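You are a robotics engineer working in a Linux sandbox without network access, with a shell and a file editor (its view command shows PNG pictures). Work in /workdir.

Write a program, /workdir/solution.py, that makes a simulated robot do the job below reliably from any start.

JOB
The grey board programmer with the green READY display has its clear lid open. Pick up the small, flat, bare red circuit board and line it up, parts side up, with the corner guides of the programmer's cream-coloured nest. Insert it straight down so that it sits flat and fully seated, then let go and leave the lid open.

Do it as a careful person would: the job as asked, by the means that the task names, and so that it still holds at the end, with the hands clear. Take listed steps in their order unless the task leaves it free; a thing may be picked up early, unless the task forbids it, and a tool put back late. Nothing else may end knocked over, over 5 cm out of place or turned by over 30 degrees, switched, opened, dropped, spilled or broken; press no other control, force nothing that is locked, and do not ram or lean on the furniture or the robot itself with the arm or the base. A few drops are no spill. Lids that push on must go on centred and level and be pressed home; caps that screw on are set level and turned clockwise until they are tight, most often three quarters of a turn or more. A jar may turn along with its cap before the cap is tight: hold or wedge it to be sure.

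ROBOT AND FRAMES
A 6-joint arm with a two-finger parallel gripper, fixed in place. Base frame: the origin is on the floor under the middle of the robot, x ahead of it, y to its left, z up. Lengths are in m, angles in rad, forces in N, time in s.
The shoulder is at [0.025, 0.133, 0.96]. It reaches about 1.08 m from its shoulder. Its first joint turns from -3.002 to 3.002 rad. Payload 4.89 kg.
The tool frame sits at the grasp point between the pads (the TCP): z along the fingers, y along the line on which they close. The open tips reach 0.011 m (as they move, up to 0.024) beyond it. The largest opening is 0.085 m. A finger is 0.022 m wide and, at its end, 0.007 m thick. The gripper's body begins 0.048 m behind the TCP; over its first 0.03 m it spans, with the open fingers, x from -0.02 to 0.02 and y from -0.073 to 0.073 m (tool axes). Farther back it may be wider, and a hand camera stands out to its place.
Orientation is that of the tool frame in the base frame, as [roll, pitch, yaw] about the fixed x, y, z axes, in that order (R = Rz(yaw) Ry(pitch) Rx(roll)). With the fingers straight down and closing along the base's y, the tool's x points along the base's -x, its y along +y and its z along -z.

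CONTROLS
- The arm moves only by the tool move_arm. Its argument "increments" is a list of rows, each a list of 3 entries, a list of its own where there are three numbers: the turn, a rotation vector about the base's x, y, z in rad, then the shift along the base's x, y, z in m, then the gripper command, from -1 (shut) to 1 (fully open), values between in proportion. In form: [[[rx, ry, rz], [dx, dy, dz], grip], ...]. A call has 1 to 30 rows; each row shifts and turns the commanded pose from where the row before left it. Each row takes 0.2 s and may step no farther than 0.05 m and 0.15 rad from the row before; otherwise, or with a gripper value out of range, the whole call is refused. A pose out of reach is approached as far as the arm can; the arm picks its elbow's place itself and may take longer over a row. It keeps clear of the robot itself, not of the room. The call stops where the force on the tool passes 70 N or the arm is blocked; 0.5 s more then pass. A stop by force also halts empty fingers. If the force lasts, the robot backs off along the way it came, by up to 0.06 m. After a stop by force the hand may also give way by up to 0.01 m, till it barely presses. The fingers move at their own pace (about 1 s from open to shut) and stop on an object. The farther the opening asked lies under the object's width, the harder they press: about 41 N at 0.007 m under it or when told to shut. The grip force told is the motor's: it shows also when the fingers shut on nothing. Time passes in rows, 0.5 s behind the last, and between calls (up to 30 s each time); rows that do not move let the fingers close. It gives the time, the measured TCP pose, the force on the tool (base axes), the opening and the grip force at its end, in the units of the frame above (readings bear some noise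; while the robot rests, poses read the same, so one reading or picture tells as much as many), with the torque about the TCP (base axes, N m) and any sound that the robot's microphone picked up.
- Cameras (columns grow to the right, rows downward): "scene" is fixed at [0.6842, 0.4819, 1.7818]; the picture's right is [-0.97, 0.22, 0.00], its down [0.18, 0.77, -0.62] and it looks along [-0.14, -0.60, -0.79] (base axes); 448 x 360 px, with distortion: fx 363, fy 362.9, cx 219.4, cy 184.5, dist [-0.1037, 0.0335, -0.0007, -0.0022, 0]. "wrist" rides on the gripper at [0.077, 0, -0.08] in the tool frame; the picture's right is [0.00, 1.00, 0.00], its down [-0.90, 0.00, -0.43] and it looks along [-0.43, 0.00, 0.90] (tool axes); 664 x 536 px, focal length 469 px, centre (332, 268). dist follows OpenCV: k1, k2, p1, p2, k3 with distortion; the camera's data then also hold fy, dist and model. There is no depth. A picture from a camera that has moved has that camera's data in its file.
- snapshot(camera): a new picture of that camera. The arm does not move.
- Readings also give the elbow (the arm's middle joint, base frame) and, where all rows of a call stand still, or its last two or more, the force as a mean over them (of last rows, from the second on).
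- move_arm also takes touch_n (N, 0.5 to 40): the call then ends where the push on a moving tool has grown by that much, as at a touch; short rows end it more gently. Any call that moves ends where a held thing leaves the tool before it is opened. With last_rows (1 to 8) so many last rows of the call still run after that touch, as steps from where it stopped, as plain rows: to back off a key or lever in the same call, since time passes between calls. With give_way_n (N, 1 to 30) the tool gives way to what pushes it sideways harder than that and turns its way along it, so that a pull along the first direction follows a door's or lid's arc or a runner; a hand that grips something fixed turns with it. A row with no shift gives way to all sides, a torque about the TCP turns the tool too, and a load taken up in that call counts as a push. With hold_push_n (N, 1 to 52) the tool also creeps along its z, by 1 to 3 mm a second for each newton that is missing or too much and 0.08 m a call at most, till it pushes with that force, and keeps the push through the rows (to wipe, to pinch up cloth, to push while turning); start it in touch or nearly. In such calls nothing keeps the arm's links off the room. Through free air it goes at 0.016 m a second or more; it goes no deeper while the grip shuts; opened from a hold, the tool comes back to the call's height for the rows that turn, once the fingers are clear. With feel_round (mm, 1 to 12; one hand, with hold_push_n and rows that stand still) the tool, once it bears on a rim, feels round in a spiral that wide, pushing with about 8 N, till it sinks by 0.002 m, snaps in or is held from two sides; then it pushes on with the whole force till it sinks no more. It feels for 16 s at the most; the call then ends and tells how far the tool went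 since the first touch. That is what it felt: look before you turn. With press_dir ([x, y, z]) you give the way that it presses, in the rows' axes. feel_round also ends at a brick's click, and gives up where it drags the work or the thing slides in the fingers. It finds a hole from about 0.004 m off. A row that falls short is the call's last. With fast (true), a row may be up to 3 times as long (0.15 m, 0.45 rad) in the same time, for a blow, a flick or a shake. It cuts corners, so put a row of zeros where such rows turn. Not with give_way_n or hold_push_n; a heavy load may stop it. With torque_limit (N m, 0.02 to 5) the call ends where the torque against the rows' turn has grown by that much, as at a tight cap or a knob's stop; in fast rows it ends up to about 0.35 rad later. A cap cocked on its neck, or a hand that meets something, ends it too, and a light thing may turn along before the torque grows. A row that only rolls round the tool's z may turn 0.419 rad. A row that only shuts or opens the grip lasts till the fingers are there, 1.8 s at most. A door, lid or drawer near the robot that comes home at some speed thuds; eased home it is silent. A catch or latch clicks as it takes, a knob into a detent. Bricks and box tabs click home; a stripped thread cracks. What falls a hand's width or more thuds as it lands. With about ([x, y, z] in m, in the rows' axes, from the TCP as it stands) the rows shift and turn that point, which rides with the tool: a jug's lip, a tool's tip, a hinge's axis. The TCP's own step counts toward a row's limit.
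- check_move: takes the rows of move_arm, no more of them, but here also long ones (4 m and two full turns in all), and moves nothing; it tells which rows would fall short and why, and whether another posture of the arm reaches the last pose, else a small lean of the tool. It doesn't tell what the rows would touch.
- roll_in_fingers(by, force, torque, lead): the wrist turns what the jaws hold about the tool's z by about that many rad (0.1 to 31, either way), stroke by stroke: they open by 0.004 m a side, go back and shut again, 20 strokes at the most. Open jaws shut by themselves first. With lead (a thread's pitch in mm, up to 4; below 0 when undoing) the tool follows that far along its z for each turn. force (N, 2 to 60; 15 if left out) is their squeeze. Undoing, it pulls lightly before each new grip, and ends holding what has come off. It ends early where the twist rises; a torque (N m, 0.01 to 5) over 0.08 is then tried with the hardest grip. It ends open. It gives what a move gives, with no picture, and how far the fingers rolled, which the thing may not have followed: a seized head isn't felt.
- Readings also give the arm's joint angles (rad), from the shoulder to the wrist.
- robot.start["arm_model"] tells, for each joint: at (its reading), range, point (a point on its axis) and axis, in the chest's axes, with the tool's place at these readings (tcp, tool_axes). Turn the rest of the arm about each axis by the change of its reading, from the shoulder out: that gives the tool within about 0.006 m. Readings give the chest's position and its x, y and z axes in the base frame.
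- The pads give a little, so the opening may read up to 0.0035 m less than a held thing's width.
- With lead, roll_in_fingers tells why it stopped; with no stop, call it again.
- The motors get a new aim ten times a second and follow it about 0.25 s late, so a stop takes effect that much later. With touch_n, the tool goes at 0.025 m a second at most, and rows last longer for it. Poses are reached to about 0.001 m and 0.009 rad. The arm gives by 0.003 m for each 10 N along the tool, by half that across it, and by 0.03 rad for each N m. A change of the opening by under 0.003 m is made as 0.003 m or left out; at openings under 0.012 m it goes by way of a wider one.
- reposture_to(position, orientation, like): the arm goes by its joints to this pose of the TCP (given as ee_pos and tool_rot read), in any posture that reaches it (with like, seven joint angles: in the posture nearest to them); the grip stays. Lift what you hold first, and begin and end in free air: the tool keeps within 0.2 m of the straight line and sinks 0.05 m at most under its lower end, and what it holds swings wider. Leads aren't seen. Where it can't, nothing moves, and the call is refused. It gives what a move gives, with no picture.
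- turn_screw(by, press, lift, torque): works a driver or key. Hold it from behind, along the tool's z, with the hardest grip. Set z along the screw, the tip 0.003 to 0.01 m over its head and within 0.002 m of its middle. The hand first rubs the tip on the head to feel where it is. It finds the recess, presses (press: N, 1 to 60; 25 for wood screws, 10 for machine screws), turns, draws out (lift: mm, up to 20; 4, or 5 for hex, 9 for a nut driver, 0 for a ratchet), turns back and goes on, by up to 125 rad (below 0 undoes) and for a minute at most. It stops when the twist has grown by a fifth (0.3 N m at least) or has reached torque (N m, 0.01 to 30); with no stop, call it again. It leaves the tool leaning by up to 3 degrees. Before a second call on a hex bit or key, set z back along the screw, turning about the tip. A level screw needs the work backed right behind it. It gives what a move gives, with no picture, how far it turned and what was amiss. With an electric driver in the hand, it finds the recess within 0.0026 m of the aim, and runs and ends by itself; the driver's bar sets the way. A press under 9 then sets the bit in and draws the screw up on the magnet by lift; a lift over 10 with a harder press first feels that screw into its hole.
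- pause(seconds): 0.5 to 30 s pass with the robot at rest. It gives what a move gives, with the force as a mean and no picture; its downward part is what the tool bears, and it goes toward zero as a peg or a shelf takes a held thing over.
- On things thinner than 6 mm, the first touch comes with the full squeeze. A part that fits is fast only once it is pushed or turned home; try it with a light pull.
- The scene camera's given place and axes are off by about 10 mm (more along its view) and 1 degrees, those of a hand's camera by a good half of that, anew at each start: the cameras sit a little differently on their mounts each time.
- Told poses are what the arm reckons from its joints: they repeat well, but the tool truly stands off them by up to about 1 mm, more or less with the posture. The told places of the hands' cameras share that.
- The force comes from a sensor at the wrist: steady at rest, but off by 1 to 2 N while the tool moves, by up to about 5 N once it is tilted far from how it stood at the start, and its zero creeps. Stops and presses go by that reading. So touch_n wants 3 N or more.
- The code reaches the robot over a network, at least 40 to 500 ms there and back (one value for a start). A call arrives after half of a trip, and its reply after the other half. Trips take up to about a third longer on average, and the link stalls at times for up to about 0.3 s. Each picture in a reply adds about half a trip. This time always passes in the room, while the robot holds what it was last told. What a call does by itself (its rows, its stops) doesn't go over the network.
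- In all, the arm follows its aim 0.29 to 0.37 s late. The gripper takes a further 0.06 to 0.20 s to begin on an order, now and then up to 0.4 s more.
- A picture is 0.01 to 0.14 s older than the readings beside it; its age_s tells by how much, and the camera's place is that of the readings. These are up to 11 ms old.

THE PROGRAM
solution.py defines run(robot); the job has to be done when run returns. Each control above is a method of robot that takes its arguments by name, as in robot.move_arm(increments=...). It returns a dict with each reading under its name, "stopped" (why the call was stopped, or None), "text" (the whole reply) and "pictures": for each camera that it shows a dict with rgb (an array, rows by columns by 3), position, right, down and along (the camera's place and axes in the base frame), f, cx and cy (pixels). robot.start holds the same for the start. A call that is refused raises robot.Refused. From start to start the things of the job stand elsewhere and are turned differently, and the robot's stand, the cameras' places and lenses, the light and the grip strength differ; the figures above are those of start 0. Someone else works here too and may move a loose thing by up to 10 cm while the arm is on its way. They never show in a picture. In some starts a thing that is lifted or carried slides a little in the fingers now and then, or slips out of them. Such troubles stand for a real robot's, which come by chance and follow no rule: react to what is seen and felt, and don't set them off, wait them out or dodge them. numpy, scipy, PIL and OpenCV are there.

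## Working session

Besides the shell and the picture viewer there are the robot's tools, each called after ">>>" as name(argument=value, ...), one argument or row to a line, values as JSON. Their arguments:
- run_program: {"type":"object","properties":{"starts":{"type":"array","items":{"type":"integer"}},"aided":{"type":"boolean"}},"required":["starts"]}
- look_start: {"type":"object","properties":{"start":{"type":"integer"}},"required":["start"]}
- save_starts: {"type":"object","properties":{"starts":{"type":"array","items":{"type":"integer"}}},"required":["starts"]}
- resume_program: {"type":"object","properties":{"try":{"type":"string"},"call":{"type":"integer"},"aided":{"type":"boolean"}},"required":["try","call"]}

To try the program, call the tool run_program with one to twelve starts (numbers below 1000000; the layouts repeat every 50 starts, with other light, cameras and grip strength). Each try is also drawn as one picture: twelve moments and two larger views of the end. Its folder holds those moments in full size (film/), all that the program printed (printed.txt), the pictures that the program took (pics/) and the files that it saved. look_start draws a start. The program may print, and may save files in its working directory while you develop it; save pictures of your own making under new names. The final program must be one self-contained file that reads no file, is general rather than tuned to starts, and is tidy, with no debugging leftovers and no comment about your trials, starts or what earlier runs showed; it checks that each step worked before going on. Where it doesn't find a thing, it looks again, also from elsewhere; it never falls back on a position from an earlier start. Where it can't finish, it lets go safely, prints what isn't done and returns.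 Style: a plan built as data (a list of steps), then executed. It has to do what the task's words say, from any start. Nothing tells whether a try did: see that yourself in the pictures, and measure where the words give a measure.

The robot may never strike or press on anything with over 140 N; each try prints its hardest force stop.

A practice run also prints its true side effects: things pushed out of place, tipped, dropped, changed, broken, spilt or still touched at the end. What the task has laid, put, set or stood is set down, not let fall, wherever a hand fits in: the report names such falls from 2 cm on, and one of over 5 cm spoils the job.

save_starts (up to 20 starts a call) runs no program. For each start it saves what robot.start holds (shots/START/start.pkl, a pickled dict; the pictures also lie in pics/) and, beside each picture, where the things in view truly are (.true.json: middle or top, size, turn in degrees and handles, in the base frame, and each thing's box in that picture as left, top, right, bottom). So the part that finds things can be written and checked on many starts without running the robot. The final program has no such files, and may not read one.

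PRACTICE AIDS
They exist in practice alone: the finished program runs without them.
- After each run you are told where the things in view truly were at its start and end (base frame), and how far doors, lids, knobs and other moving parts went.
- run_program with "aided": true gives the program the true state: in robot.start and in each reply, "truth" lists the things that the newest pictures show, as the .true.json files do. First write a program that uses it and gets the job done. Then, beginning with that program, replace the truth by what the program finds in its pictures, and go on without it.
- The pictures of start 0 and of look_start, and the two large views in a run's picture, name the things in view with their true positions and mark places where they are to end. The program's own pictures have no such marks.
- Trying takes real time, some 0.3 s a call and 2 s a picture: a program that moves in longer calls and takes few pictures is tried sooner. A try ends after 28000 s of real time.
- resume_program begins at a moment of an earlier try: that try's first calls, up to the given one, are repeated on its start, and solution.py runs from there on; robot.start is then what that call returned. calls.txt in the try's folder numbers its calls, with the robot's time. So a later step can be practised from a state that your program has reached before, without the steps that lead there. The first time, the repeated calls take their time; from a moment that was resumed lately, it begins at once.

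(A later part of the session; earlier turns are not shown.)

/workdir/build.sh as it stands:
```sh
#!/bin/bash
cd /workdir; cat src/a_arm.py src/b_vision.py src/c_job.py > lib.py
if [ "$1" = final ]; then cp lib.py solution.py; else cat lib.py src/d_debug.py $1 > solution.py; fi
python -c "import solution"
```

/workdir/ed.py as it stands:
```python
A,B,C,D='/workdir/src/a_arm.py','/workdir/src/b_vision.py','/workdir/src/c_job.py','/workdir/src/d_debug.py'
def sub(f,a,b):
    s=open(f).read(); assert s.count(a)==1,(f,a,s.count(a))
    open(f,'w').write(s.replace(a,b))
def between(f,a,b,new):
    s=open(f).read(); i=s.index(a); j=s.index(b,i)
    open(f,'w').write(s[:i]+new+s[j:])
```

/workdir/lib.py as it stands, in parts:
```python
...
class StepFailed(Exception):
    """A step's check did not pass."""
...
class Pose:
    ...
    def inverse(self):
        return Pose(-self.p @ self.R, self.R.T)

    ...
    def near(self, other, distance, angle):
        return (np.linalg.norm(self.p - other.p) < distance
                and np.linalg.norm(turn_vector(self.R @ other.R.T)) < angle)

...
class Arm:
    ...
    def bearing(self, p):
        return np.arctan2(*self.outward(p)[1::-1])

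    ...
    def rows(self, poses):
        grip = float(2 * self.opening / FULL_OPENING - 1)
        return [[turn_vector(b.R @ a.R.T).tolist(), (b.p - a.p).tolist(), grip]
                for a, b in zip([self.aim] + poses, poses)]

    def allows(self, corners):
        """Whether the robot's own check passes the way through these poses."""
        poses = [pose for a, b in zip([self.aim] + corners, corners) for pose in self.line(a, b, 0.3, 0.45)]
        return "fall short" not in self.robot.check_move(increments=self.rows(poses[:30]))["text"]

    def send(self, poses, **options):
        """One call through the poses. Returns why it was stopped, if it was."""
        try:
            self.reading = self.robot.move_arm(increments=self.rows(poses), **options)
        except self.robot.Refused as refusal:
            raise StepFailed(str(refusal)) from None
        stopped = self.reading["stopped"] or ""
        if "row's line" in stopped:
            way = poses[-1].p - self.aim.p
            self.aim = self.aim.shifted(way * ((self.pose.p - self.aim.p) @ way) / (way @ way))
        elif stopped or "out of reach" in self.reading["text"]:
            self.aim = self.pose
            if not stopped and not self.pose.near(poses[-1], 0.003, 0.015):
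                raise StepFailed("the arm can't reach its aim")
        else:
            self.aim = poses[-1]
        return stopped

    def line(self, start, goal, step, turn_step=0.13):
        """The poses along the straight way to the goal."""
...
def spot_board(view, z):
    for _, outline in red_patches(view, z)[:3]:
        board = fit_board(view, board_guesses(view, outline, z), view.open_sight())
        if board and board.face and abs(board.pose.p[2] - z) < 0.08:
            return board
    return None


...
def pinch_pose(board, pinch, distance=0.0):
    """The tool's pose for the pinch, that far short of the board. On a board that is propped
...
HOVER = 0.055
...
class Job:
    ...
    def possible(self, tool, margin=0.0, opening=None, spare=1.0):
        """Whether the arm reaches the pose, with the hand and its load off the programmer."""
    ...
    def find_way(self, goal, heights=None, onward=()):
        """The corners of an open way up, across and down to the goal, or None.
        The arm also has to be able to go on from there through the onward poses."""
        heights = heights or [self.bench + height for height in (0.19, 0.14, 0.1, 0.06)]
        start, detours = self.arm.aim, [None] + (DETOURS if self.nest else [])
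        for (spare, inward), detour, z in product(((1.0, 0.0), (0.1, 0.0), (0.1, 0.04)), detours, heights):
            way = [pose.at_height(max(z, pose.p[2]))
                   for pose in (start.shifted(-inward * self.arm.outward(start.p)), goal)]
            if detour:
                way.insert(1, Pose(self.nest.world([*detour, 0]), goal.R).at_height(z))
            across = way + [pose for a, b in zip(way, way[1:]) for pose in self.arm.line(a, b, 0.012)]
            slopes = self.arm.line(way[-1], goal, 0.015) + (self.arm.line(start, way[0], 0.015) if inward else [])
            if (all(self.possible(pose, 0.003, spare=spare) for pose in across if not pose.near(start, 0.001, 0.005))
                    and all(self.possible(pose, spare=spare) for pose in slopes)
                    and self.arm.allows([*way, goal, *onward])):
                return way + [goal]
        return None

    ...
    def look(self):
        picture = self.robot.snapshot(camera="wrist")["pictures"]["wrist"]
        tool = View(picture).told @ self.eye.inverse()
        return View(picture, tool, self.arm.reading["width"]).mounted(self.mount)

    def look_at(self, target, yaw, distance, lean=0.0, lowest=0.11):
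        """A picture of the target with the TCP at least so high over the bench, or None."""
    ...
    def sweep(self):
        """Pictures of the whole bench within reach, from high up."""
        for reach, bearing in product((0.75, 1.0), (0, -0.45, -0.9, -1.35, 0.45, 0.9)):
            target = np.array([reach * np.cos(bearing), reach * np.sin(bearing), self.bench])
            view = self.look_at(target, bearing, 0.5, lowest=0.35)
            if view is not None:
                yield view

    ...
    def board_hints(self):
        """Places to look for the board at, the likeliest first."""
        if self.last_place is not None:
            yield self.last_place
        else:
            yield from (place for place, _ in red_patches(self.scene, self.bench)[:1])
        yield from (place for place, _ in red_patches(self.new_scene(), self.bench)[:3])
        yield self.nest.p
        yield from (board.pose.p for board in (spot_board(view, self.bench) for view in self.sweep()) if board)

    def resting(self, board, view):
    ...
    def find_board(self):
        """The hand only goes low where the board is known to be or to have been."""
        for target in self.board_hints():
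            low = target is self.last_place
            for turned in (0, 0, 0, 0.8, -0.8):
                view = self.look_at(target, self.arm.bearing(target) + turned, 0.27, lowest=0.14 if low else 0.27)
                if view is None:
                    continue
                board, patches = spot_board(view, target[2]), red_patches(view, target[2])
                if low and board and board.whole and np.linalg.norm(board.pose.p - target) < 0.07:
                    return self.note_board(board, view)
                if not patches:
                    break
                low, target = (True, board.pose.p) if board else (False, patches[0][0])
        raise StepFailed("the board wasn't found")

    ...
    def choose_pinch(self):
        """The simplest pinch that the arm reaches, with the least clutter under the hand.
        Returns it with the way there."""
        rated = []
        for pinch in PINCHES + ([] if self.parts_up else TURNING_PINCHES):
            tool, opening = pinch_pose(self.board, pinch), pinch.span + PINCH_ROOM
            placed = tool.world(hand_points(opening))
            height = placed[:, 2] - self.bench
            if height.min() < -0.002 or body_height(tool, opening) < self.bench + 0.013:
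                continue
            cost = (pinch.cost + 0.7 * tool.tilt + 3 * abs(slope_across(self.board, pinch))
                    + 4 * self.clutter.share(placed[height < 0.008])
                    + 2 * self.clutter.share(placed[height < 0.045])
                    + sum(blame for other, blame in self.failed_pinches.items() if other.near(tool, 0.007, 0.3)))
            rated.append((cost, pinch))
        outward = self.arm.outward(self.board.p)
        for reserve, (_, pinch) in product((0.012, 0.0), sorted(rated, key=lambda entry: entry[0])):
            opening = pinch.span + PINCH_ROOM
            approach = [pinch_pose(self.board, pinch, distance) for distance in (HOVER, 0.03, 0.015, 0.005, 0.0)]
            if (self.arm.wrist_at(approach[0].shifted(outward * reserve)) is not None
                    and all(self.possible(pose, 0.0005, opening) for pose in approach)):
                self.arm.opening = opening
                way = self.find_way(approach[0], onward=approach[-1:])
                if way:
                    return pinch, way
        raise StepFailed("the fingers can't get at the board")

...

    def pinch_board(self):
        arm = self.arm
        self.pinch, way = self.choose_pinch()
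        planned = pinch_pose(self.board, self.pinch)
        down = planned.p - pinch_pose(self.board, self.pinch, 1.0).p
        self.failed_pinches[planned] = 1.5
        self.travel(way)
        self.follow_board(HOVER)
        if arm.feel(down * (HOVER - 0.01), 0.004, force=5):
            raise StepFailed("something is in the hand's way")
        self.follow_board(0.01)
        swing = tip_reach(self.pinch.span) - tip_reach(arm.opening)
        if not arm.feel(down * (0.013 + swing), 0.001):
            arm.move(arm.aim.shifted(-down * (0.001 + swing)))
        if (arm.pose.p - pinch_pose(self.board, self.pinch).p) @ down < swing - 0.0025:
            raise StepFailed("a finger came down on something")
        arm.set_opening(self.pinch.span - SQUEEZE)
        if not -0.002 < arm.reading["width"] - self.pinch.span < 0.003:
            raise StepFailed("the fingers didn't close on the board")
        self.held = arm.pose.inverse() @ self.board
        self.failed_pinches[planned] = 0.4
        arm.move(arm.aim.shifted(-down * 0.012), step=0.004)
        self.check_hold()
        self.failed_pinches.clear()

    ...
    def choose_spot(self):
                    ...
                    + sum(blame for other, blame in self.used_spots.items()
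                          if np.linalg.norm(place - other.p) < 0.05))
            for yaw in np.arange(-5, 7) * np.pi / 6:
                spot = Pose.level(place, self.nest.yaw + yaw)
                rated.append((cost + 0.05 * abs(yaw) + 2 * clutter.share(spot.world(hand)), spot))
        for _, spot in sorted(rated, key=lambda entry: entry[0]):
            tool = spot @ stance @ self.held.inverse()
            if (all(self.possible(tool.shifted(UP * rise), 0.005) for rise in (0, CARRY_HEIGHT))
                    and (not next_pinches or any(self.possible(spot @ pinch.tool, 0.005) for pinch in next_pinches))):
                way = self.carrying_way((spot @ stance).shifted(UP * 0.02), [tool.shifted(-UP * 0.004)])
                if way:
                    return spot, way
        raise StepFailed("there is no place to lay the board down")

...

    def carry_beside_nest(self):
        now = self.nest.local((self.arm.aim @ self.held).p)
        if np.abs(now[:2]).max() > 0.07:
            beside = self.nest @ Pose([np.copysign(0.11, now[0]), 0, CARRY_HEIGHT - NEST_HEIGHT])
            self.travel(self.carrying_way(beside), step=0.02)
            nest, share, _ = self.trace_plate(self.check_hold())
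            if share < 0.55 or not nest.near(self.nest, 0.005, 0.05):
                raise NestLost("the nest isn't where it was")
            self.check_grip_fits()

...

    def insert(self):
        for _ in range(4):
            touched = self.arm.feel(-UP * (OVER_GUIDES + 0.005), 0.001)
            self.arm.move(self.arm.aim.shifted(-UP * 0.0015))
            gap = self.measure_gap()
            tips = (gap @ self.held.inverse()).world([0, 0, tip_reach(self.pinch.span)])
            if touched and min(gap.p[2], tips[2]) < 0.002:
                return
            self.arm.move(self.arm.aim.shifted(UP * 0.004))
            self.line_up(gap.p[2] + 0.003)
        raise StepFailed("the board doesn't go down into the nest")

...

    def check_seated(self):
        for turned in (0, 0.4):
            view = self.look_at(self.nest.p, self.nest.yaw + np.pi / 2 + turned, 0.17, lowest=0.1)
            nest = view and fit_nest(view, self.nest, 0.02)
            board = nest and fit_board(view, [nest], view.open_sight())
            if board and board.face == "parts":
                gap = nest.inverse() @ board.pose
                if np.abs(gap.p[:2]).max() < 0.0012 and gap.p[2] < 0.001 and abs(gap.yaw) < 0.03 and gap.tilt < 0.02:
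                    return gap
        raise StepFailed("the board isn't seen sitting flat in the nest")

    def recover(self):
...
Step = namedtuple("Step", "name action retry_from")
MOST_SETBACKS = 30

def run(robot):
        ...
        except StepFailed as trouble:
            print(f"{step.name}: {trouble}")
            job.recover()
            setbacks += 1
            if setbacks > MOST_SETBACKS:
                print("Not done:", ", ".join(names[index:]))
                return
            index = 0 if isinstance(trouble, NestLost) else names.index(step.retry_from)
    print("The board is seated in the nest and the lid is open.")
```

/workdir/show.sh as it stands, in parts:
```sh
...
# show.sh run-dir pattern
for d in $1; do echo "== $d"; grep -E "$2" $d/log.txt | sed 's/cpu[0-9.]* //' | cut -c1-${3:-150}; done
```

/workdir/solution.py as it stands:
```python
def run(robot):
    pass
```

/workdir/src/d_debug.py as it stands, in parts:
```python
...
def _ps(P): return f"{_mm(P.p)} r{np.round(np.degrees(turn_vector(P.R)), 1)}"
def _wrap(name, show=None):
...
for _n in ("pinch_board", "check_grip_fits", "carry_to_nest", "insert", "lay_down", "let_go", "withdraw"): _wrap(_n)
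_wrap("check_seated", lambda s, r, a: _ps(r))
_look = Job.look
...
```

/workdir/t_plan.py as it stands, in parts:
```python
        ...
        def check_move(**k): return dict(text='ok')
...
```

```bash
cd /workdir && awk '{t=$1+0} t>372' runs/021_start100/log.txt | grep -vE "^   pic|check_hold|check_grip|follow_board|feel" | sed 's/cpu[0-9.]* //' | cut -c1-130 | head -90
```

```text
375s pinch_board 
385s let_go 
390s find_board DOWN [-126.7  -62.7  -39.5] r[  -2.2    4.6 -106.2] nest [ 797.3 -202.3] 
390s choose_pinch q/slide/lean turning 0 way 3
406s pinch_board 
406s choose_spot [-150. -175.  -42.] r[  0.   0. 180.] tool tilt 71 way 3
409s lay_down FAILED stopped in row 4: the held thing left the tool | tool [ 711.8  -70.3 1005.6] w 0.0419
411s let_go 
426s withdraw 
433s find_board DOWN [-121.6  -66.5  -39.6] r[  -0.9    4.  -102. ] nest [ 797.3 -202.3] 
433s choose_pinch q/slide/lean turning 0 way 3
442s pinch_board FAILED the board isn't where it was | tool [707.2 -77.7 934.7] w 0.0581
444s let_go 
448s find_board DOWN [-121.8  -66.5  -39.6] r[  -1.     4.  -101.9] nest [ 797.3 -202.3] 
448s choose_pinch q/slide/lean turning 3 way 3
467s pinch_board 
467s choose_spot [-100. -150.  -42.] r[  -0.   -0. -120.] tool tilt 62 way 3
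470s lay_down FAILED stopped in row 1: the held thing left the tool | tool [730.3 -61.5 993.6] w 0.062
472s let_go 
480s find_board DOWN [-140.7  -65.8  -38.7] r[ 5.3  3.  97.3] nest [ 797.3 -202.3] 
480s choose_pinch q/slide/lean turning 7 way 3
500s pinch_board 
500s choose_spot [-100. -150.  -42.] r[ 0.  0. 30.] tool tilt 61 way 3
516s let_go 
516s lay_down 
525s find_board up [ -81.6 -172.2  -41.5] r[   0.3    0.8 -150.1] nest [ 797.3 -202.3] 
525s choose_pinch q/slide/lean (0, 0, 0.0, 0) way 3
546s pinch_board 
554s let_go 
557s find_board up [-95.2 -86.6 -41.8] r[ -0.1   0.2 -63.7] nest [ 797.3 -202.3] 
557s choose_pinch q/slide/lean (0, 0, 0.0, 0) way 3
573s pinch_board 
582s let_go 
587s find_board DOWN [-111.8    6.7  -39. ] r[ -7.    0.9 176.8] nest [ 797.3 -202.3] 
587s choose_pinch q/slide/lean turning 0 way 3
605s pinch_board 
605s choose_spot [-150. -175.  -42.] r[  0.   0. 180.] tool tilt 71 way 3
621s let_go 
621s lay_down 
627s find_board up [-117.6 -173.3  -41.8] r[ 0.2 -0.2  0.5] nest [ 797.3 -202.3] 
627s choose_pinch q/slide/lean (0, 0, 0.0, 0) way 3
642s pinch_board 
652s let_go 
654s find_board up [-72.8   0.3 -15. ] r[  0.1 -50.4  -0.1] nest [ 797.3 -202.3] 
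654s choose_pinch q/slide/lean (1, 0, 0.14, 0) way 3
673s pinch_board 
673s choose_spot [-100. -150.  -42.] r[0. 0. 0.] tool tilt 8 way 3
678s lay_down FAILED stopped in row 8: the held thing left the tool | tool [656.  -97.4 971.4] w 0.038
680s let_go 
687s find_board up [-120.1  -87.   -41.6] r[ 0.6  0.5 57.6] nest [ 797.3 -202.3] 
687s choose_pinch q/slide/lean (0, 0, 0.0, 0) way 3
706s pinch_board 
713s carry_to_nest 
713s measure_gap [-0.2 -0.1 12.5] r[-0.1  0.1 -0.3] F [-0.4, -0.2, -0.3] z 0.9710
718s measure_gap [-0.1 -0.   0.9] r[-0.1 -0.  -0.3] F [-0.8, -0.3, 2.4] z 0.9594
718s insert 
721s let_go 
724s check_seated [-0.1 -0.2 -0. ] r[ 0.  -0.2 -0.3]
729s withdraw 
```

>>> resume_program(
  try="021_start100",
  call=510,
)

```text
start 100: the program ran to its end; ended at 648 s after 0 calls; force stops 0; side effects: none; picture: runs/024_start100/film.png
truly, at the start (base frame, m): circuit board middle [0.907, -0.015, 0.906], turned 136.0 degrees; programmer's nest top [0.797, -0.2, 0.942], turned -90.0 degrees; flash button middle [0.727, -0.243, 0.943], slid to -0.0 (shut 0.0, open 0.002)
truly, at the end (base frame, m): circuit board middle [0.698, -0.074, 0.905], turned -84.0 degrees; programmer's nest top [0.797, -0.2, 0.942], turned -90.0 degrees; programmer lid middle [0.87, -0.2, 1.008], turned to 105.0 degrees (shut 0.0, open 105.0); flash button middle [0.727, -0.243, 0.943], slid to -0.0 (shut 0.0, open 0.002); board programmer middle [0.785, -0.2, 0.927], turned -90.0 degrees; hand pump plunger middle [0.816, -0.36, 1.022], slid to -0.0 (shut 0.0, open 0.035); display lens middle [0.78, 0.02, 0.904], turned -90.0 degrees; air proof tester middle [0.78, -0.4, 0.942], turned -90.0 degrees; brass port plug middle [0.816, -0.434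, 0.96], turned -90.0 degrees; red vent tap middle [0.772, -0.442, 0.953], turned to 90.0 degrees (shut 0.0, open 90.0); antistatic tray middle [0.98, -0.265, 0.906], turned -90.0 degrees; steel pressure sensor middle [0.95, -0.395, 0.932], turned -90.0 degrees; four-pin plug middle [0.917, 0.101, 0.905], turned 20.0 degrees; steel pressure sensor middle [0.95, -0.44, 0.932], turned -90.0 degrees; sensor stand middle [0.95, -0.44, 0.907], turned -90.0 degrees; thread cap middle [1.085, -0.22, 0.905], turned -90.0 degrees
truly, parts that move: flash button slides from 0 (shut) to 2 (open) mm: -0 at the start, -0 to -0 on the way, -0 at the end; programmer lid turns from 0 (shut) to 105 (open) degrees: 105 at the start, 105 to 105 on the way, 105 at the end; hand pump plunger slides from 0 (shut) to 35 (open) mm: -0 at the start, -0 to -0 on the way, -0 at the end; red vent tap turns from 0 (shut) to 90 (open) degrees: 90 at the start, 90 to 90 on the way, 90 at the end
```

```bash
cd /workdir && sed -n '490,571p' runs/021_start100/calls.txt | tr '\n' ';' | sed 's/ s / /g; s/move_arm/m/g; s/snapshot/s/g; s/check_move/c/g'
```

```text
490 630.2 s;491 631.1 m;492 634.2 m;493 634.3 s;494 635.3 m;495 639.1 m;496 640.4 m;497 641.6 m;498 641.7 s;499 641.9 c;500 643.0 m;501 645.6 m;502 645.7 s;503 645.9 c;504 646.8 m;505 648.3 m;506 649.9 m;507 651.6 m;508 651.7 c;509 652.8 m;510 653.8 m;511 653.9 s;512 654.5 c;513 659.1 m;514 660.6 m;515 660.7 s;516 661.7 m;517 664.7 m;518 664.8 s;519 665.8 m;520 669.4 m;521 670.3 m;522 672.1 m;523 673.4 m;524 673.5 s;525 674.3 c;526 675.4 m;527 677.6 m;528 678.6 m;529 680.3 m;530 680.5 c;531 681.5 m;532 685.2 m;533 685.2 s;534 685.4 c;535 686.5 m;536 687.4 m;537 687.4 s;538 688.1 c;539 689.5 m;540 692.2 m;541 693.4 m;542 693.5 s;543 694.5 m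;544 697.5 m;545 697.6 s;546 698.6 m;547 702.5 m;548 704.2 m;549 705.7 m;550 705.7 s;551 706.0 c;552 707.0 m;553 709.3 m;554 709.4 s;555 709.6 c;556 710.5 m;557 713.2 m;558 713.2 s;559 716.9 m;560 717.7 m;561 717.8 s;562 719.2 m;563 721.1 m;564 721.2 c;565 722.3 m;566 723.1 m;567 724.2 m;568 724.3 s;569 724.6 c;570 725.7 m;571 728.9 m;
```

>>> resume_program(
  try="021_start100",
  call=524,
)

```text
start 100: the program ran to its end; ended at 664 s after 0 calls; force stops 0; side effects: none; picture: runs/025_start100/film.png
truly, at the start (base frame, m): circuit board middle [0.907, -0.015, 0.906], turned 136.0 degrees; programmer's nest top [0.797, -0.2, 0.942], turned -90.0 degrees; flash button middle [0.727, -0.243, 0.943], slid to -0.0 (shut 0.0, open 0.002)
truly, at the end (base frame, m): circuit board middle [0.698, -0.074, 0.905], turned -84.0 degrees; programmer's nest top [0.797, -0.2, 0.942], turned -90.0 degrees; board programmer middle [0.785, -0.2, 0.927], turned -90.0 degrees; flash button middle [0.727, -0.243, 0.943], slid to -0.0 (shut 0.0, open 0.002); programmer lid middle [0.87, -0.2, 1.008], turned to 105.0 degrees (shut 0.0, open 105.0); display lens middle [0.78, 0.02, 0.904], turned -90.0 degrees; hand pump plunger middle [0.816, -0.36, 1.022], slid to -0.0 (shut 0.0, open 0.035); air proof tester middle [0.78, -0.4, 0.942], turned -90.0 degrees; antistatic tray middle [0.98, -0.265, 0.906], turned -90.0 degrees; brass port plug middle [0.816, -0.434, 0.96], turned -90.0 degrees; red vent tap middle [0.772, -0.442, 0.953], turned to 90.0 degrees (shut 0.0, open 90.0); steel pressure sensor middle [0.95, -0.395, 0.932], turned -90.0 degrees; four-pin plug middle [0.917, 0.101, 0.905], turned 20.0 degrees; steel pressure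 sensor middle [0.95, -0.44, 0.932], turned -90.0 degrees; thread cap middle [1.085, -0.22, 0.905], turned -90.0 degrees; sensor stand middle [0.95, -0.44, 0.907], turned -90.0 degrees
truly, parts that move: flash button slides from 0 (shut) to 2 (open) mm: -0 at the start, -0 to -0 on the way, -0 at the end; programmer lid turns from 0 (shut) to 105 (open) degrees: 105 at the start, 105 to 105 on the way, 105 at the end; hand pump plunger slides from 0 (shut) to 35 (open) mm: -0 at the start, -0 to -0 on the way, -0 at the end; red vent tap turns from 0 (shut) to 90 (open) degrees: 90 at the start, 90 to 90 on the way, 90 at the end
```

```bash
cd /workdir && awk '{t=$1+0} t>=652 || f {f=1; print}' runs/021_start100/log.txt | sed 's/cpu[0-9.]* //' | cut -c1-170 | head -32
```

```text
652s let_go 
   pic 98
654s find_board up [-72.8   0.3 -15. ] r[  0.1 -50.4  -0.1] nest [ 797.3 -202.3] 
654s choose_pinch q/slide/lean (1, 0, 0.14, 0) way 3
   pic 99
662s follow_board [ 798.5 -128.2  927.7] yaw -90.2 tilt 50.8 
   feel [ -0.  -34.7 -28.7] touched False went [  0.6 -35.  -29.2] z 0.9410
   pic 100
666s follow_board [ 798.9 -128.3  927.7] yaw -90.3 tilt 50.7 
   feel [ -0.  -11.1  -9.2] touched False went [  0.  -10.5  -8.7] z 0.9336
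   pic 101
673s check_hold [ 1.3 -9.2 -4.4] r[ -6.4  -6.5 -89.7] w 0.0508 g 19.0
673s pinch_board 
673s check_grip_fits FAILED this grip doesn't fit the nest, so the board is laid down for a new one | tool [799.9 -98.8 942.8] w 0.0508
673s choose_spot [-100. -150.  -42.] r[0. 0. 0.] tool tilt 8 way 3
   STOP stopped in row 8: the held thing left the tool; the commanded pose is now the measured one [0.656, -0.0974, 0.9714]
678s lay_down FAILED stopped in row 8: the held thing left the tool | tool [656.  -97.4 971.4] w 0.038
680s let_go 
   pic 102
   pic 103
687s find_board up [-120.1  -87.   -41.6] r[ 0.6  0.5 57.6] nest [ 797.3 -202.3] 
687s choose_pinch q/slide/lean (0, 0, 0.0, 0) way 3
   pic 104
694s follow_board [711.  -80.8 901.1] yaw -32.5 tilt 0.0 
   feel [  0.2   0.5 -45. ] touched False went [  0.4   0.  -44.5] z 0.9277
   pic 105
699s follow_board [711.3 -80.6 901.3] yaw -32.6 tilt 0.0 
   feel [  0.1   0.2 -15.4] touched True went [ -0.1  -0.1 -13.3] z 0.9146
   pic 106
706s check_hold [ 1.3 -0.1  0.6] r[ 0.2 -0.   0.1] w 0.0696 g 18.8
706s pinch_board 
706s check_grip_fits 
```

>>> resume_program(
  try="021_start100",
  call=542,
)

```text
start 100: the program ran to its end; ended at 685 s after 0 calls; force stops 0; side effects: none; picture: runs/026_start100/film.png
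truly, at the start (base frame, m): circuit board middle [0.907, -0.015, 0.906], turned 136.0 degrees; programmer's nest top [0.797, -0.2, 0.942], turned -90.0 degrees; flash button middle [0.727, -0.243, 0.943], slid to -0.0 (shut 0.0, open 0.002)
truly, at the end (base frame, m): circuit board middle [0.698, -0.074, 0.905], turned -84.0 degrees; programmer's nest top [0.797, -0.2, 0.942], turned -90.0 degrees; flash button middle [0.727, -0.243, 0.943], slid to -0.0 (shut 0.0, open 0.002); board test button middle [0.695, -0.046, 0.911], slid to -0.0 (shut 0.0, open 0.0); board programmer middle [0.785, -0.2, 0.927], turned -90.0 degrees; programmer lid middle [0.87, -0.2, 1.008], turned to 105.0 degrees (shut 0.0, open 105.0); display lens middle [0.78, 0.02, 0.904], turned -90.0 degrees; hand pump plunger middle [0.816, -0.36, 1.022], slid to -0.0 (shut 0.0, open 0.035); air proof tester middle [0.78, -0.4, 0.942], turned -90.0 degrees; red vent tap middle [0.772, -0.442, 0.953], turned to 90.0 degrees (shut 0.0, open 90.0); brass port plug middle [0.816, -0.434, 0.96], turned -90.0 degrees; antistatic tray middle [0.98, -0.265, 0.906], turned -90.0 degrees; four-pin plug middle [0.917, 0.101, 0.905], turned 20.0 degrees; steel pressure sensor middle [0.95, -0.395, 0.932], turned -90.0 degrees; steel pressure sensor middle [0.95, -0.44, 0.932], turned -90.0 degrees; sensor stand middle [0.95, -0.44, 0.907], turned -90.0 degrees
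truly, parts that move: flash button slides from 0 (shut) to 2 (open) mm: -0 at the start, -0 to -0 on the way, -0 at the end; programmer lid turns from 0 (shut) to 105 (open) degrees: 105 at the start, 105 to 105 on the way, 105 at the end; hand pump plunger slides from 0 (shut) to 35 (open) mm: -0 at the start, -0 to -0 on the way, -0 at the end; red vent tap turns from 0 (shut) to 90 (open) degrees: 90 at the start, 90 to 90 on the way, 90 at the end; board test button slides from 0 (shut) to 0 (open) mm: -0 at the start, -0 to -0 on the way, -0 at the end
```

>>> resume_program(
  try="021_start100",
  call=571,
)

```text
start 100: the program ran to its end; ended at 721 s after 0 calls; force stops 0; side effects: none; picture: runs/027_start100/film.png
truly, at the start (base frame, m): circuit board middle [0.907, -0.015, 0.906], turned 136.0 degrees; programmer's nest top [0.797, -0.2, 0.942], turned -90.0 degrees; flash button middle [0.727, -0.243, 0.943], slid to -0.0 (shut 0.0, open 0.002)
truly, at the end (base frame, m): circuit board middle [0.698, -0.074, 0.905], turned -84.0 degrees; programmer's nest top [0.797, -0.2, 0.942], turned -90.0 degrees
truly, parts that move: flash button slides from 0 (shut) to 2 (open) mm: -0 at the start, -0 to -0 on the way, -0 at the end; board test button slides from 0 (shut) to 0 (open) mm: -0 at the start, -0 to -0 on the way, -0 at the end; programmer lid turns from 0 (shut) to 105 (open) degrees: 105 at the start, 105 to 105 on the way, 105 at the end; hand pump plunger slides from 0 (shut) to 35 (open) mm: -0 at the start, -0 to -0 on the way, -0 at the end; red vent tap turns from 0 (shut) to 90 (open) degrees: 90 at the start, 90 to 90 on the way, 90 at the end
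```

```bash
cd /workdir && cat > /tmp/e1.py <<'EOF'
import sys; sys.path.insert(0,'/workdir')
from ed import *
sub(A,'''    def allows(self, corners):
        """Whether the robot's own check passes the way through these poses."""
        poses = [pose for a, b in zip([self.aim] + corners, corners) for pose in self.line(a, b, 0.3, 0.45)]
        return "fall short" not in self.robot.check_move(increments=self.rows(poses[:30]))["text"]

    def send(self, poses, **options):
        """One call through the poses. Returns why it was stopped, if it was."""
        try:
            self.reading = self.robot.move_arm(increments=self.rows(poses), **options)
        except self.robot.Refused as refusal:
            raise StepFailed(str(refusal)) from None
''','''    def call(self, control, poses, **options):
        try:
            return control(increments=self.rows(poses), **options)
        except self.robot.Refused as refusal:
            raise StepFailed(str(refusal)) from None

    def allows(self, corners):
        """Whether the robot's own check passes the way through these poses."""
        poses = [pose for a, b in zip([self.aim] + corners, corners)
                 for pose in self.line(a, b, 0.3, 0.45)]
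        return "fall short" not in self.call(self.robot.check_move, poses[:30])["text"]

    def send(self, poses, **options):
        """One call through the poses. Returns why it was stopped, if it was."""
        self.reading = self.call(self.robot.move_arm, poses, **options)
''')
sub(C,'''            if board and board.face == "parts":
                gap = nest.inverse() @ board.pose
                if np.abs(gap.p[:2]).max() < 0.0012 and gap.p[2] < 0.001 and abs(gap.yaw) < 0.03 and gap.tilt < 0.02:
                    return gap
''','''            if board and board.face == "parts":
                gap = nest.inverse() @ board.pose
                lined_up = np.abs(gap.p[:2]).max() < 0.0012 and abs(gap.yaw) < 0.03
                if lined_up and gap.p[2] < 0.001 and gap.tilt < 0.02:
                    return
''')
sub(C,'MOST_SETBACKS = 30','MOST_SETBACKS = 40')
sub(C,'print("The board is seated in the nest and the lid is open.")','print("The board is seated in the nest and the hand is clear.")')
sub(C,'''            across = way + [pose for a, b in zip(way, way[1:]) for pose in self.arm.line(a, b, 0.012)]
            slopes = self.arm.line(way[-1], goal, 0.015) + (self.arm.line(start, way[0], 0.015) if inward else [])
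            if (all(self.possible(pose, 0.003, spare=spare) for pose in across if not pose.near(start, 0.001, 0.005))
''','''            across = way + [pose for a, b in zip(way, way[1:]) for pose in self.arm.line(a, b, 0.012)]
            across = [pose for pose in across if not pose.near(start, 0.001, 0.005)]
            slopes = self.arm.line(way[-1], goal, 0.015)
            if inward:
                slopes += self.arm.line(start, way[0], 0.015)
            if (all(self.possible(pose, 0.003, spare=spare) for pose in across)
''')
sub(C,'''        yield from (board.pose.p for board in (spot_board(view, self.bench) for view in self.sweep()) if board)
''','''        boards = (spot_board(view, self.bench) for view in self.sweep())
        yield from (board.pose.p for board in boards if board)
''')
sub(C,'''                view = self.look_at(target, self.arm.bearing(target) + turned, 0.27, lowest=0.14 if low else 0.27)
''','''                yaw = self.arm.bearing(target) + turned
                view = self.look_at(target, yaw, 0.27, lowest=0.14 if low else 0.27)
''')
sub(C,'''                    + sum(blame for other, blame in self.failed_pinches.items() if other.near(tool, 0.007, 0.3)))
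''','''                    + sum(blame for other, blame in self.failed_pinches.items()
                          if other.near(tool, 0.007, 0.3)))
''')
sub(C,'''            approach = [pinch_pose(self.board, pinch, distance) for distance in (HOVER, 0.03, 0.015, 0.005, 0.0)]
''','''            approach = [pinch_pose(self.board, pinch, distance)
                        for distance in (HOVER, 0.03, 0.015, 0.005, 0.0)]
''')
sub(C,'''                    and (not next_pinches or any(self.possible(spot @ pinch.tool, 0.005) for pinch in next_pinches))):
''','''                    and (not next_pinches
                         or any(self.possible(spot @ pinch.tool, 0.005) for pinch in next_pinches))):
''')
sub(C,'''    def pinch_board(self):
''','''    def pinch_board(self):
        """Feel down beside two opposite edges, close on them and lift the board a little."""
''')
sub(C,'''    def carry_beside_nest(self):
''','''    def carry_beside_nest(self):
        """Stop short of the programmer to see that neither it nor the grip has changed."""
''')
sub(C,'''    def insert(self):
''','''    def insert(self):
        """Straight down to a light touch; a touch above the nest's floor means lining up again."""
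''')
sub(C,'''    def check_seated(self):
''','''    def check_seated(self):
        """The board has to lie parts up, square between the guides and flat on the nest's floor."""
''')
sub(D,'_wrap("check_seated", lambda s, r, a: _ps(r))','_wrap("check_seated")')
EOF
python /tmp/e1.py && ./build.sh final && awk 'length>110{print FILENAME": "FNR": "length}' solution.py; python -m pyflakes solution.py 2>/dev/null; wc -l solution.py; grep -nE "open\(|pickle|truth|DEBUG|start [0-9]" solution.py
```

```text
1179 solution.py
```

>>> run_program(
  starts=[153,161,168,173],
)

```text
start 153: the program ran to its end; ended at 153 s after 114 calls; force stops 0; side effects: none; picture: runs/028_start153/film.png
truly, at the start (base frame, m): circuit board middle [0.809, 0.068, 0.906], turned -107.0 degrees; programmer's nest top [0.797, -0.3, 0.942], turned -90.0 degrees
truly, at the end (base frame, m): circuit board middle [0.797, -0.3, 0.945], turned -90.0 degrees; programmer's nest top [0.797, -0.3, 0.942], turned -90.0 degrees
truly, parts that move: programmer lid turns from 0 (shut) to 105 (open) degrees: 105 at the start, 105 to 105 on the way, 105 at the end; hand pump plunger slides from 0 (shut) to 35 (open) mm: -0 at the start, -0 to -0 on the way, -0 at the end; flash button slides from 0 (shut) to 2 (open) mm: -0 at the start, -0 to -0 on the way, -0 at the end; red vent tap turns from 0 (shut) to 90 (open) degrees: 90 at the start, 90 to 90 on the way, 90 at the end; meter power button slides from 0 (shut) to 1 (open) mm: -0 at the start, -0 to -0 on the way, -0 at the end; ribbed union nut turns from 0 (shut) to 360 (open) degrees: -0 at the start, -0 to -0 on the way, -0 at the end; board test button slides from 0 (shut) to 0 (open) mm: -0 at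 the start, -0 to -0 on the way, -0 at the end
carry the board to the programmer: stopped in row 13: the held thing left the tool
check the grip: this grip doesn't fit the nest, so the board is laid down for a new one
The board is seated in the nest and the hand is clear.

start 161: the program ran to its end; ended at 117 s after 92 calls; force stops 0; side effects: none; picture: runs/028_start161/film.png
truly, at the start (base frame, m): circuit board middle [0.645, -0.749, 0.906], turned 86.0 degrees; programmer's nest top [0.175, -0.811, 0.942], turned -135.0 degrees; display lens middle [0.318, -0.643, 0.904], turned -135.0 degrees
truly, at the end (base frame, m): circuit board middle [0.175, -0.811, 0.945], turned -135.0 degrees; programmer's nest top [0.175, -0.811, 0.942], turned -135.0 degrees; display lens middle [0.318, -0.643, 0.904], turned -135.0 degrees
truly, parts that move: programmer lid turns from 0 (shut) to 105 (open) degrees: 105 at the start, 105 to 105 on the way, 105 at the end; hand pump plunger slides from 0 (shut) to 35 (open) mm: -0 at the start, -0 to -0 on the way, -0 at the end; red vent tap turns from 0 (shut) to 90 (open) degrees: 90 at the start, 90 to 90 on the way, 90 at the end; flash button slides from 0 (shut) to 2 (open) mm: -0 at the start, -0 to -0 on the way, -0 at the end; ribbed union nut turns from 0 (shut) to 360 (open) degrees: -0 at the start, -0 to -0 on the way, -0 at the end; grey union nut turns from 0 (shut) to 360 (open) degrees: 0 at the start, 0 to 0 on the way, 0 at the end; meter power button slides from 0 (shut) to 1 (open) mm: -0 at the start, -0 to -0 on the way, -0 at the end; board test button slides from 0 (shut) to 0 (open) mm: -0 at the start, -0 to -0 on the way, -0 at the end
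check the grip: this grip doesn't fit the nest, so the board is laid down for a new one
The board is seated in the nest and the hand is clear.

start 168: the program ran to its end; ended at 92 s after 75 calls; force stops 0; side effects: none; picture: runs/028_start168/film.png
truly, at the start (base frame, m): circuit board middle [0.764, 0.101, 0.906], turned -123.0 degrees; programmer's nest top [0.797, -0.25, 0.942], turned -90.0 degrees
truly, at the end (base frame, m): circuit board middle [0.797, -0.25, 0.945], turned -90.0 degrees; programmer's nest top [0.797, -0.25, 0.942], turned -90.0 degrees
truly, parts that move: programmer lid turns from 0 (shut) to 105 (open) degrees: 105 at the start, 105 to 105 on the way, 105 at the end; flash button slides from 0 (shut) to 2 (open) mm: -0 at the start, -0 to -0 on the way, -0 at the end; hand pump plunger slides from 0 (shut) to 35 (open) mm: -0 at the start, -0 to -0 on the way, -0 at the end; red vent tap turns from 0 (shut) to 90 (open) degrees: 90 at the start, 90 to 90 on the way, 90 at the end; ribbed union nut turns from 0 (shut) to 360 (open) degrees: -0 at the start, -0 to -0 on the way, -0 at the end; board test button slides from 0 (shut) to 0 (open) mm: -0 at the start, -0 to -0 on the way, -0 at the end
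The board is seated in the nest and the hand is clear.

start 173: the program ran to its end; ended at 185 s after 145 calls; force stops 0; side effects: none; picture: runs/028_start173/film.png
truly, at the start (base frame, m): circuit board middle [0.835, 0.01, 0.906], turned 135.0 degrees; programmer's nest top [0.847, -0.3, 0.942], turned -90.0 degrees
truly, at the end (base frame, m): circuit board middle [0.847, -0.3, 0.945], turned -90.0 degrees; programmer's nest top [0.847, -0.3, 0.942], turned -90.0 degrees
truly, parts that move: programmer lid turns from 0 (shut) to 105 (open) degrees: 105 at the start, 105 to 105 on the way, 105 at the end; hand pump plunger slides from 0 (shut) to 35 (open) mm: -0 at the start, -0 to -0 on the way, -0 at the end; red vent tap turns from 0 (shut) to 90 (open) degrees: 90 at the start, 90 to 90 on the way, 90 at the end; flash button slides from 0 (shut) to 2 (open) mm: -0 at the start, -0 to -0 on the way, -0 at the end; ribbed union nut turns from 0 (shut) to 360 (open) degrees: -0 at the start, -0 to -0 on the way, -0 at the end; meter power button slides from 0 (shut) to 1 (open) mm: -0 at the start, -0 to -0 on the way, -0 at the end; board test button slides from 0 (shut) to 0 (open) mm: -0 at the start, -0 to -0 on the way, -0 at the end
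carry it over the nest: stopped in row 4: the held thing left the tool
pinch the board: the board isn't where it was
check the grip: this grip doesn't fit the nest, so the board is laid down for a new one
carry the board to the programmer: stopped in row 5: the held thing left the tool
The board is seated in the nest and the hand is clear.
```

View /workdir/runs/028_start173/film.png

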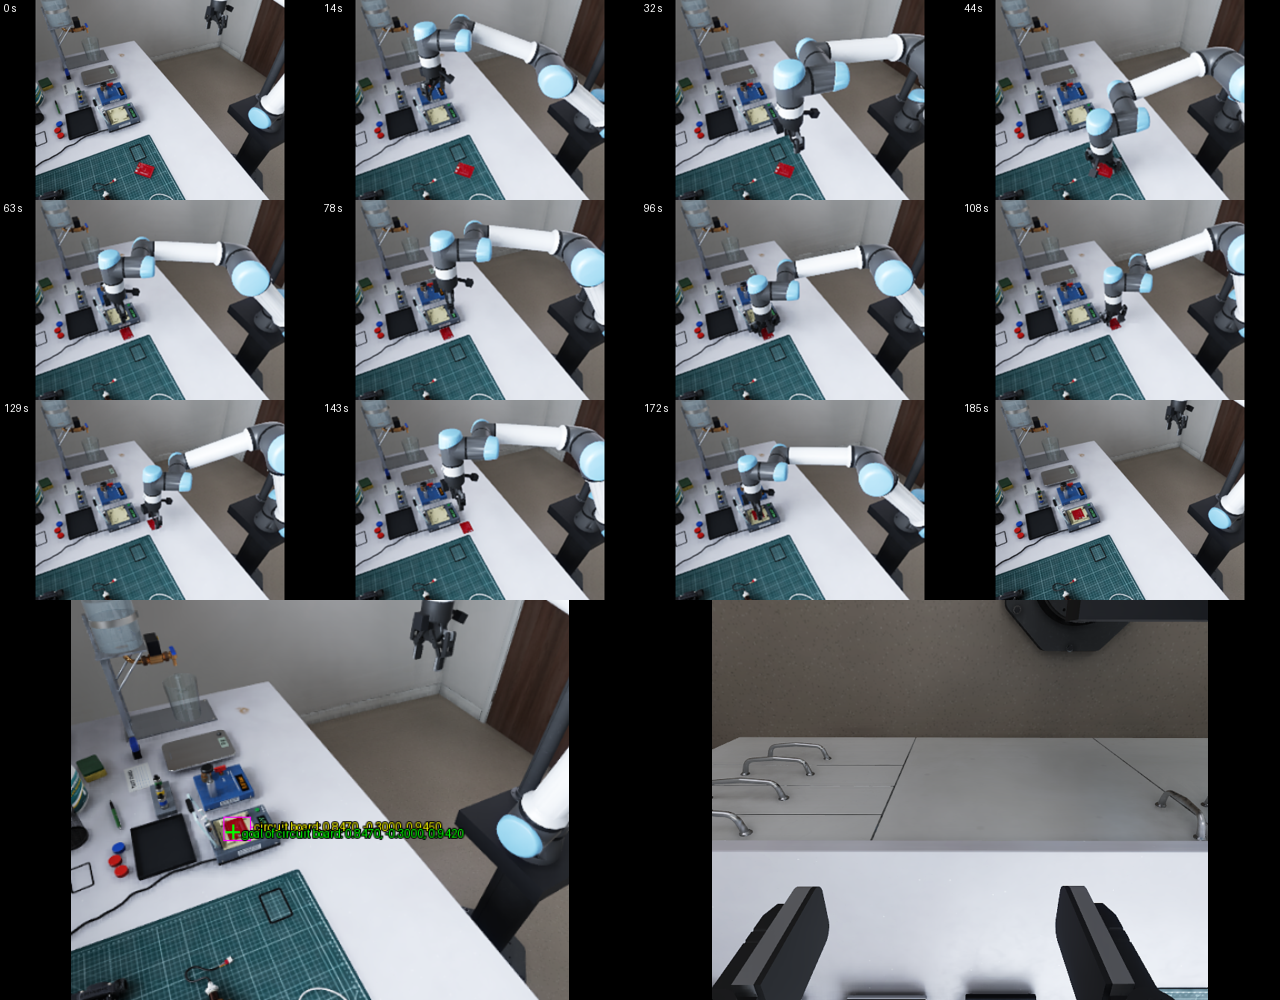

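```bash
cd /workdir && ls runs/028_start173 runs/028_start173/film; ls runs/028_start173/pics | tail -4; cat zoom.py; cat tile.py
```

```text
runs/028_start173:
calls.txt
film
film.png
pics
printed.txt
solution.py

runs/028_start173/film:
00_0s.png
01_14s.png
02_32s.png
03_44s.png
04_63s.png
05_78s.png
06_96s.png
07_108s.png
08_129s.png
09_143s.png
10_172s.png
11_185s.png
160_wrist.json
160_wrist.png
167_wrist.json
167_wrist.png
import sys,cv2,numpy as np
f,x0,y0,x1,y1,k,out=sys.argv[1],*map(int,sys.argv[2:7]),sys.argv[7]
a=cv2.imread(f)[y0:y1,x0:x1]
a=cv2.resize(a,None,fx=k,fy=k,interpolation=cv2.INTER_CUBIC)
cv2.imwrite(out,a)
import sys,cv2,numpy as np
out=sys.argv[1]; cols=int(sys.argv[2]); fs=sys.argv[3:]
ims=[cv2.imread(f) for f in fs]
h,w=ims[0].shape[:2]
ims=[cv2.putText(cv2.resize(i,(w,h)),f[-34:],(4,14),0,.45,(0,255,255),1) for i,f in zip(ims,fs)]
while len(ims)%cols: ims.append(np.zeros_like(ims[0]))
cv2.imwrite(out,np.vstack([np.hstack(ims[i:i+cols]) for i in range(0,len(ims),cols)]))
```

```bash
cd /workdir && python zoom.py runs/028_start173/pics/167_wrist.png 120 60 560 420 2 /tmp/z.png
```

```text
(no output)
```

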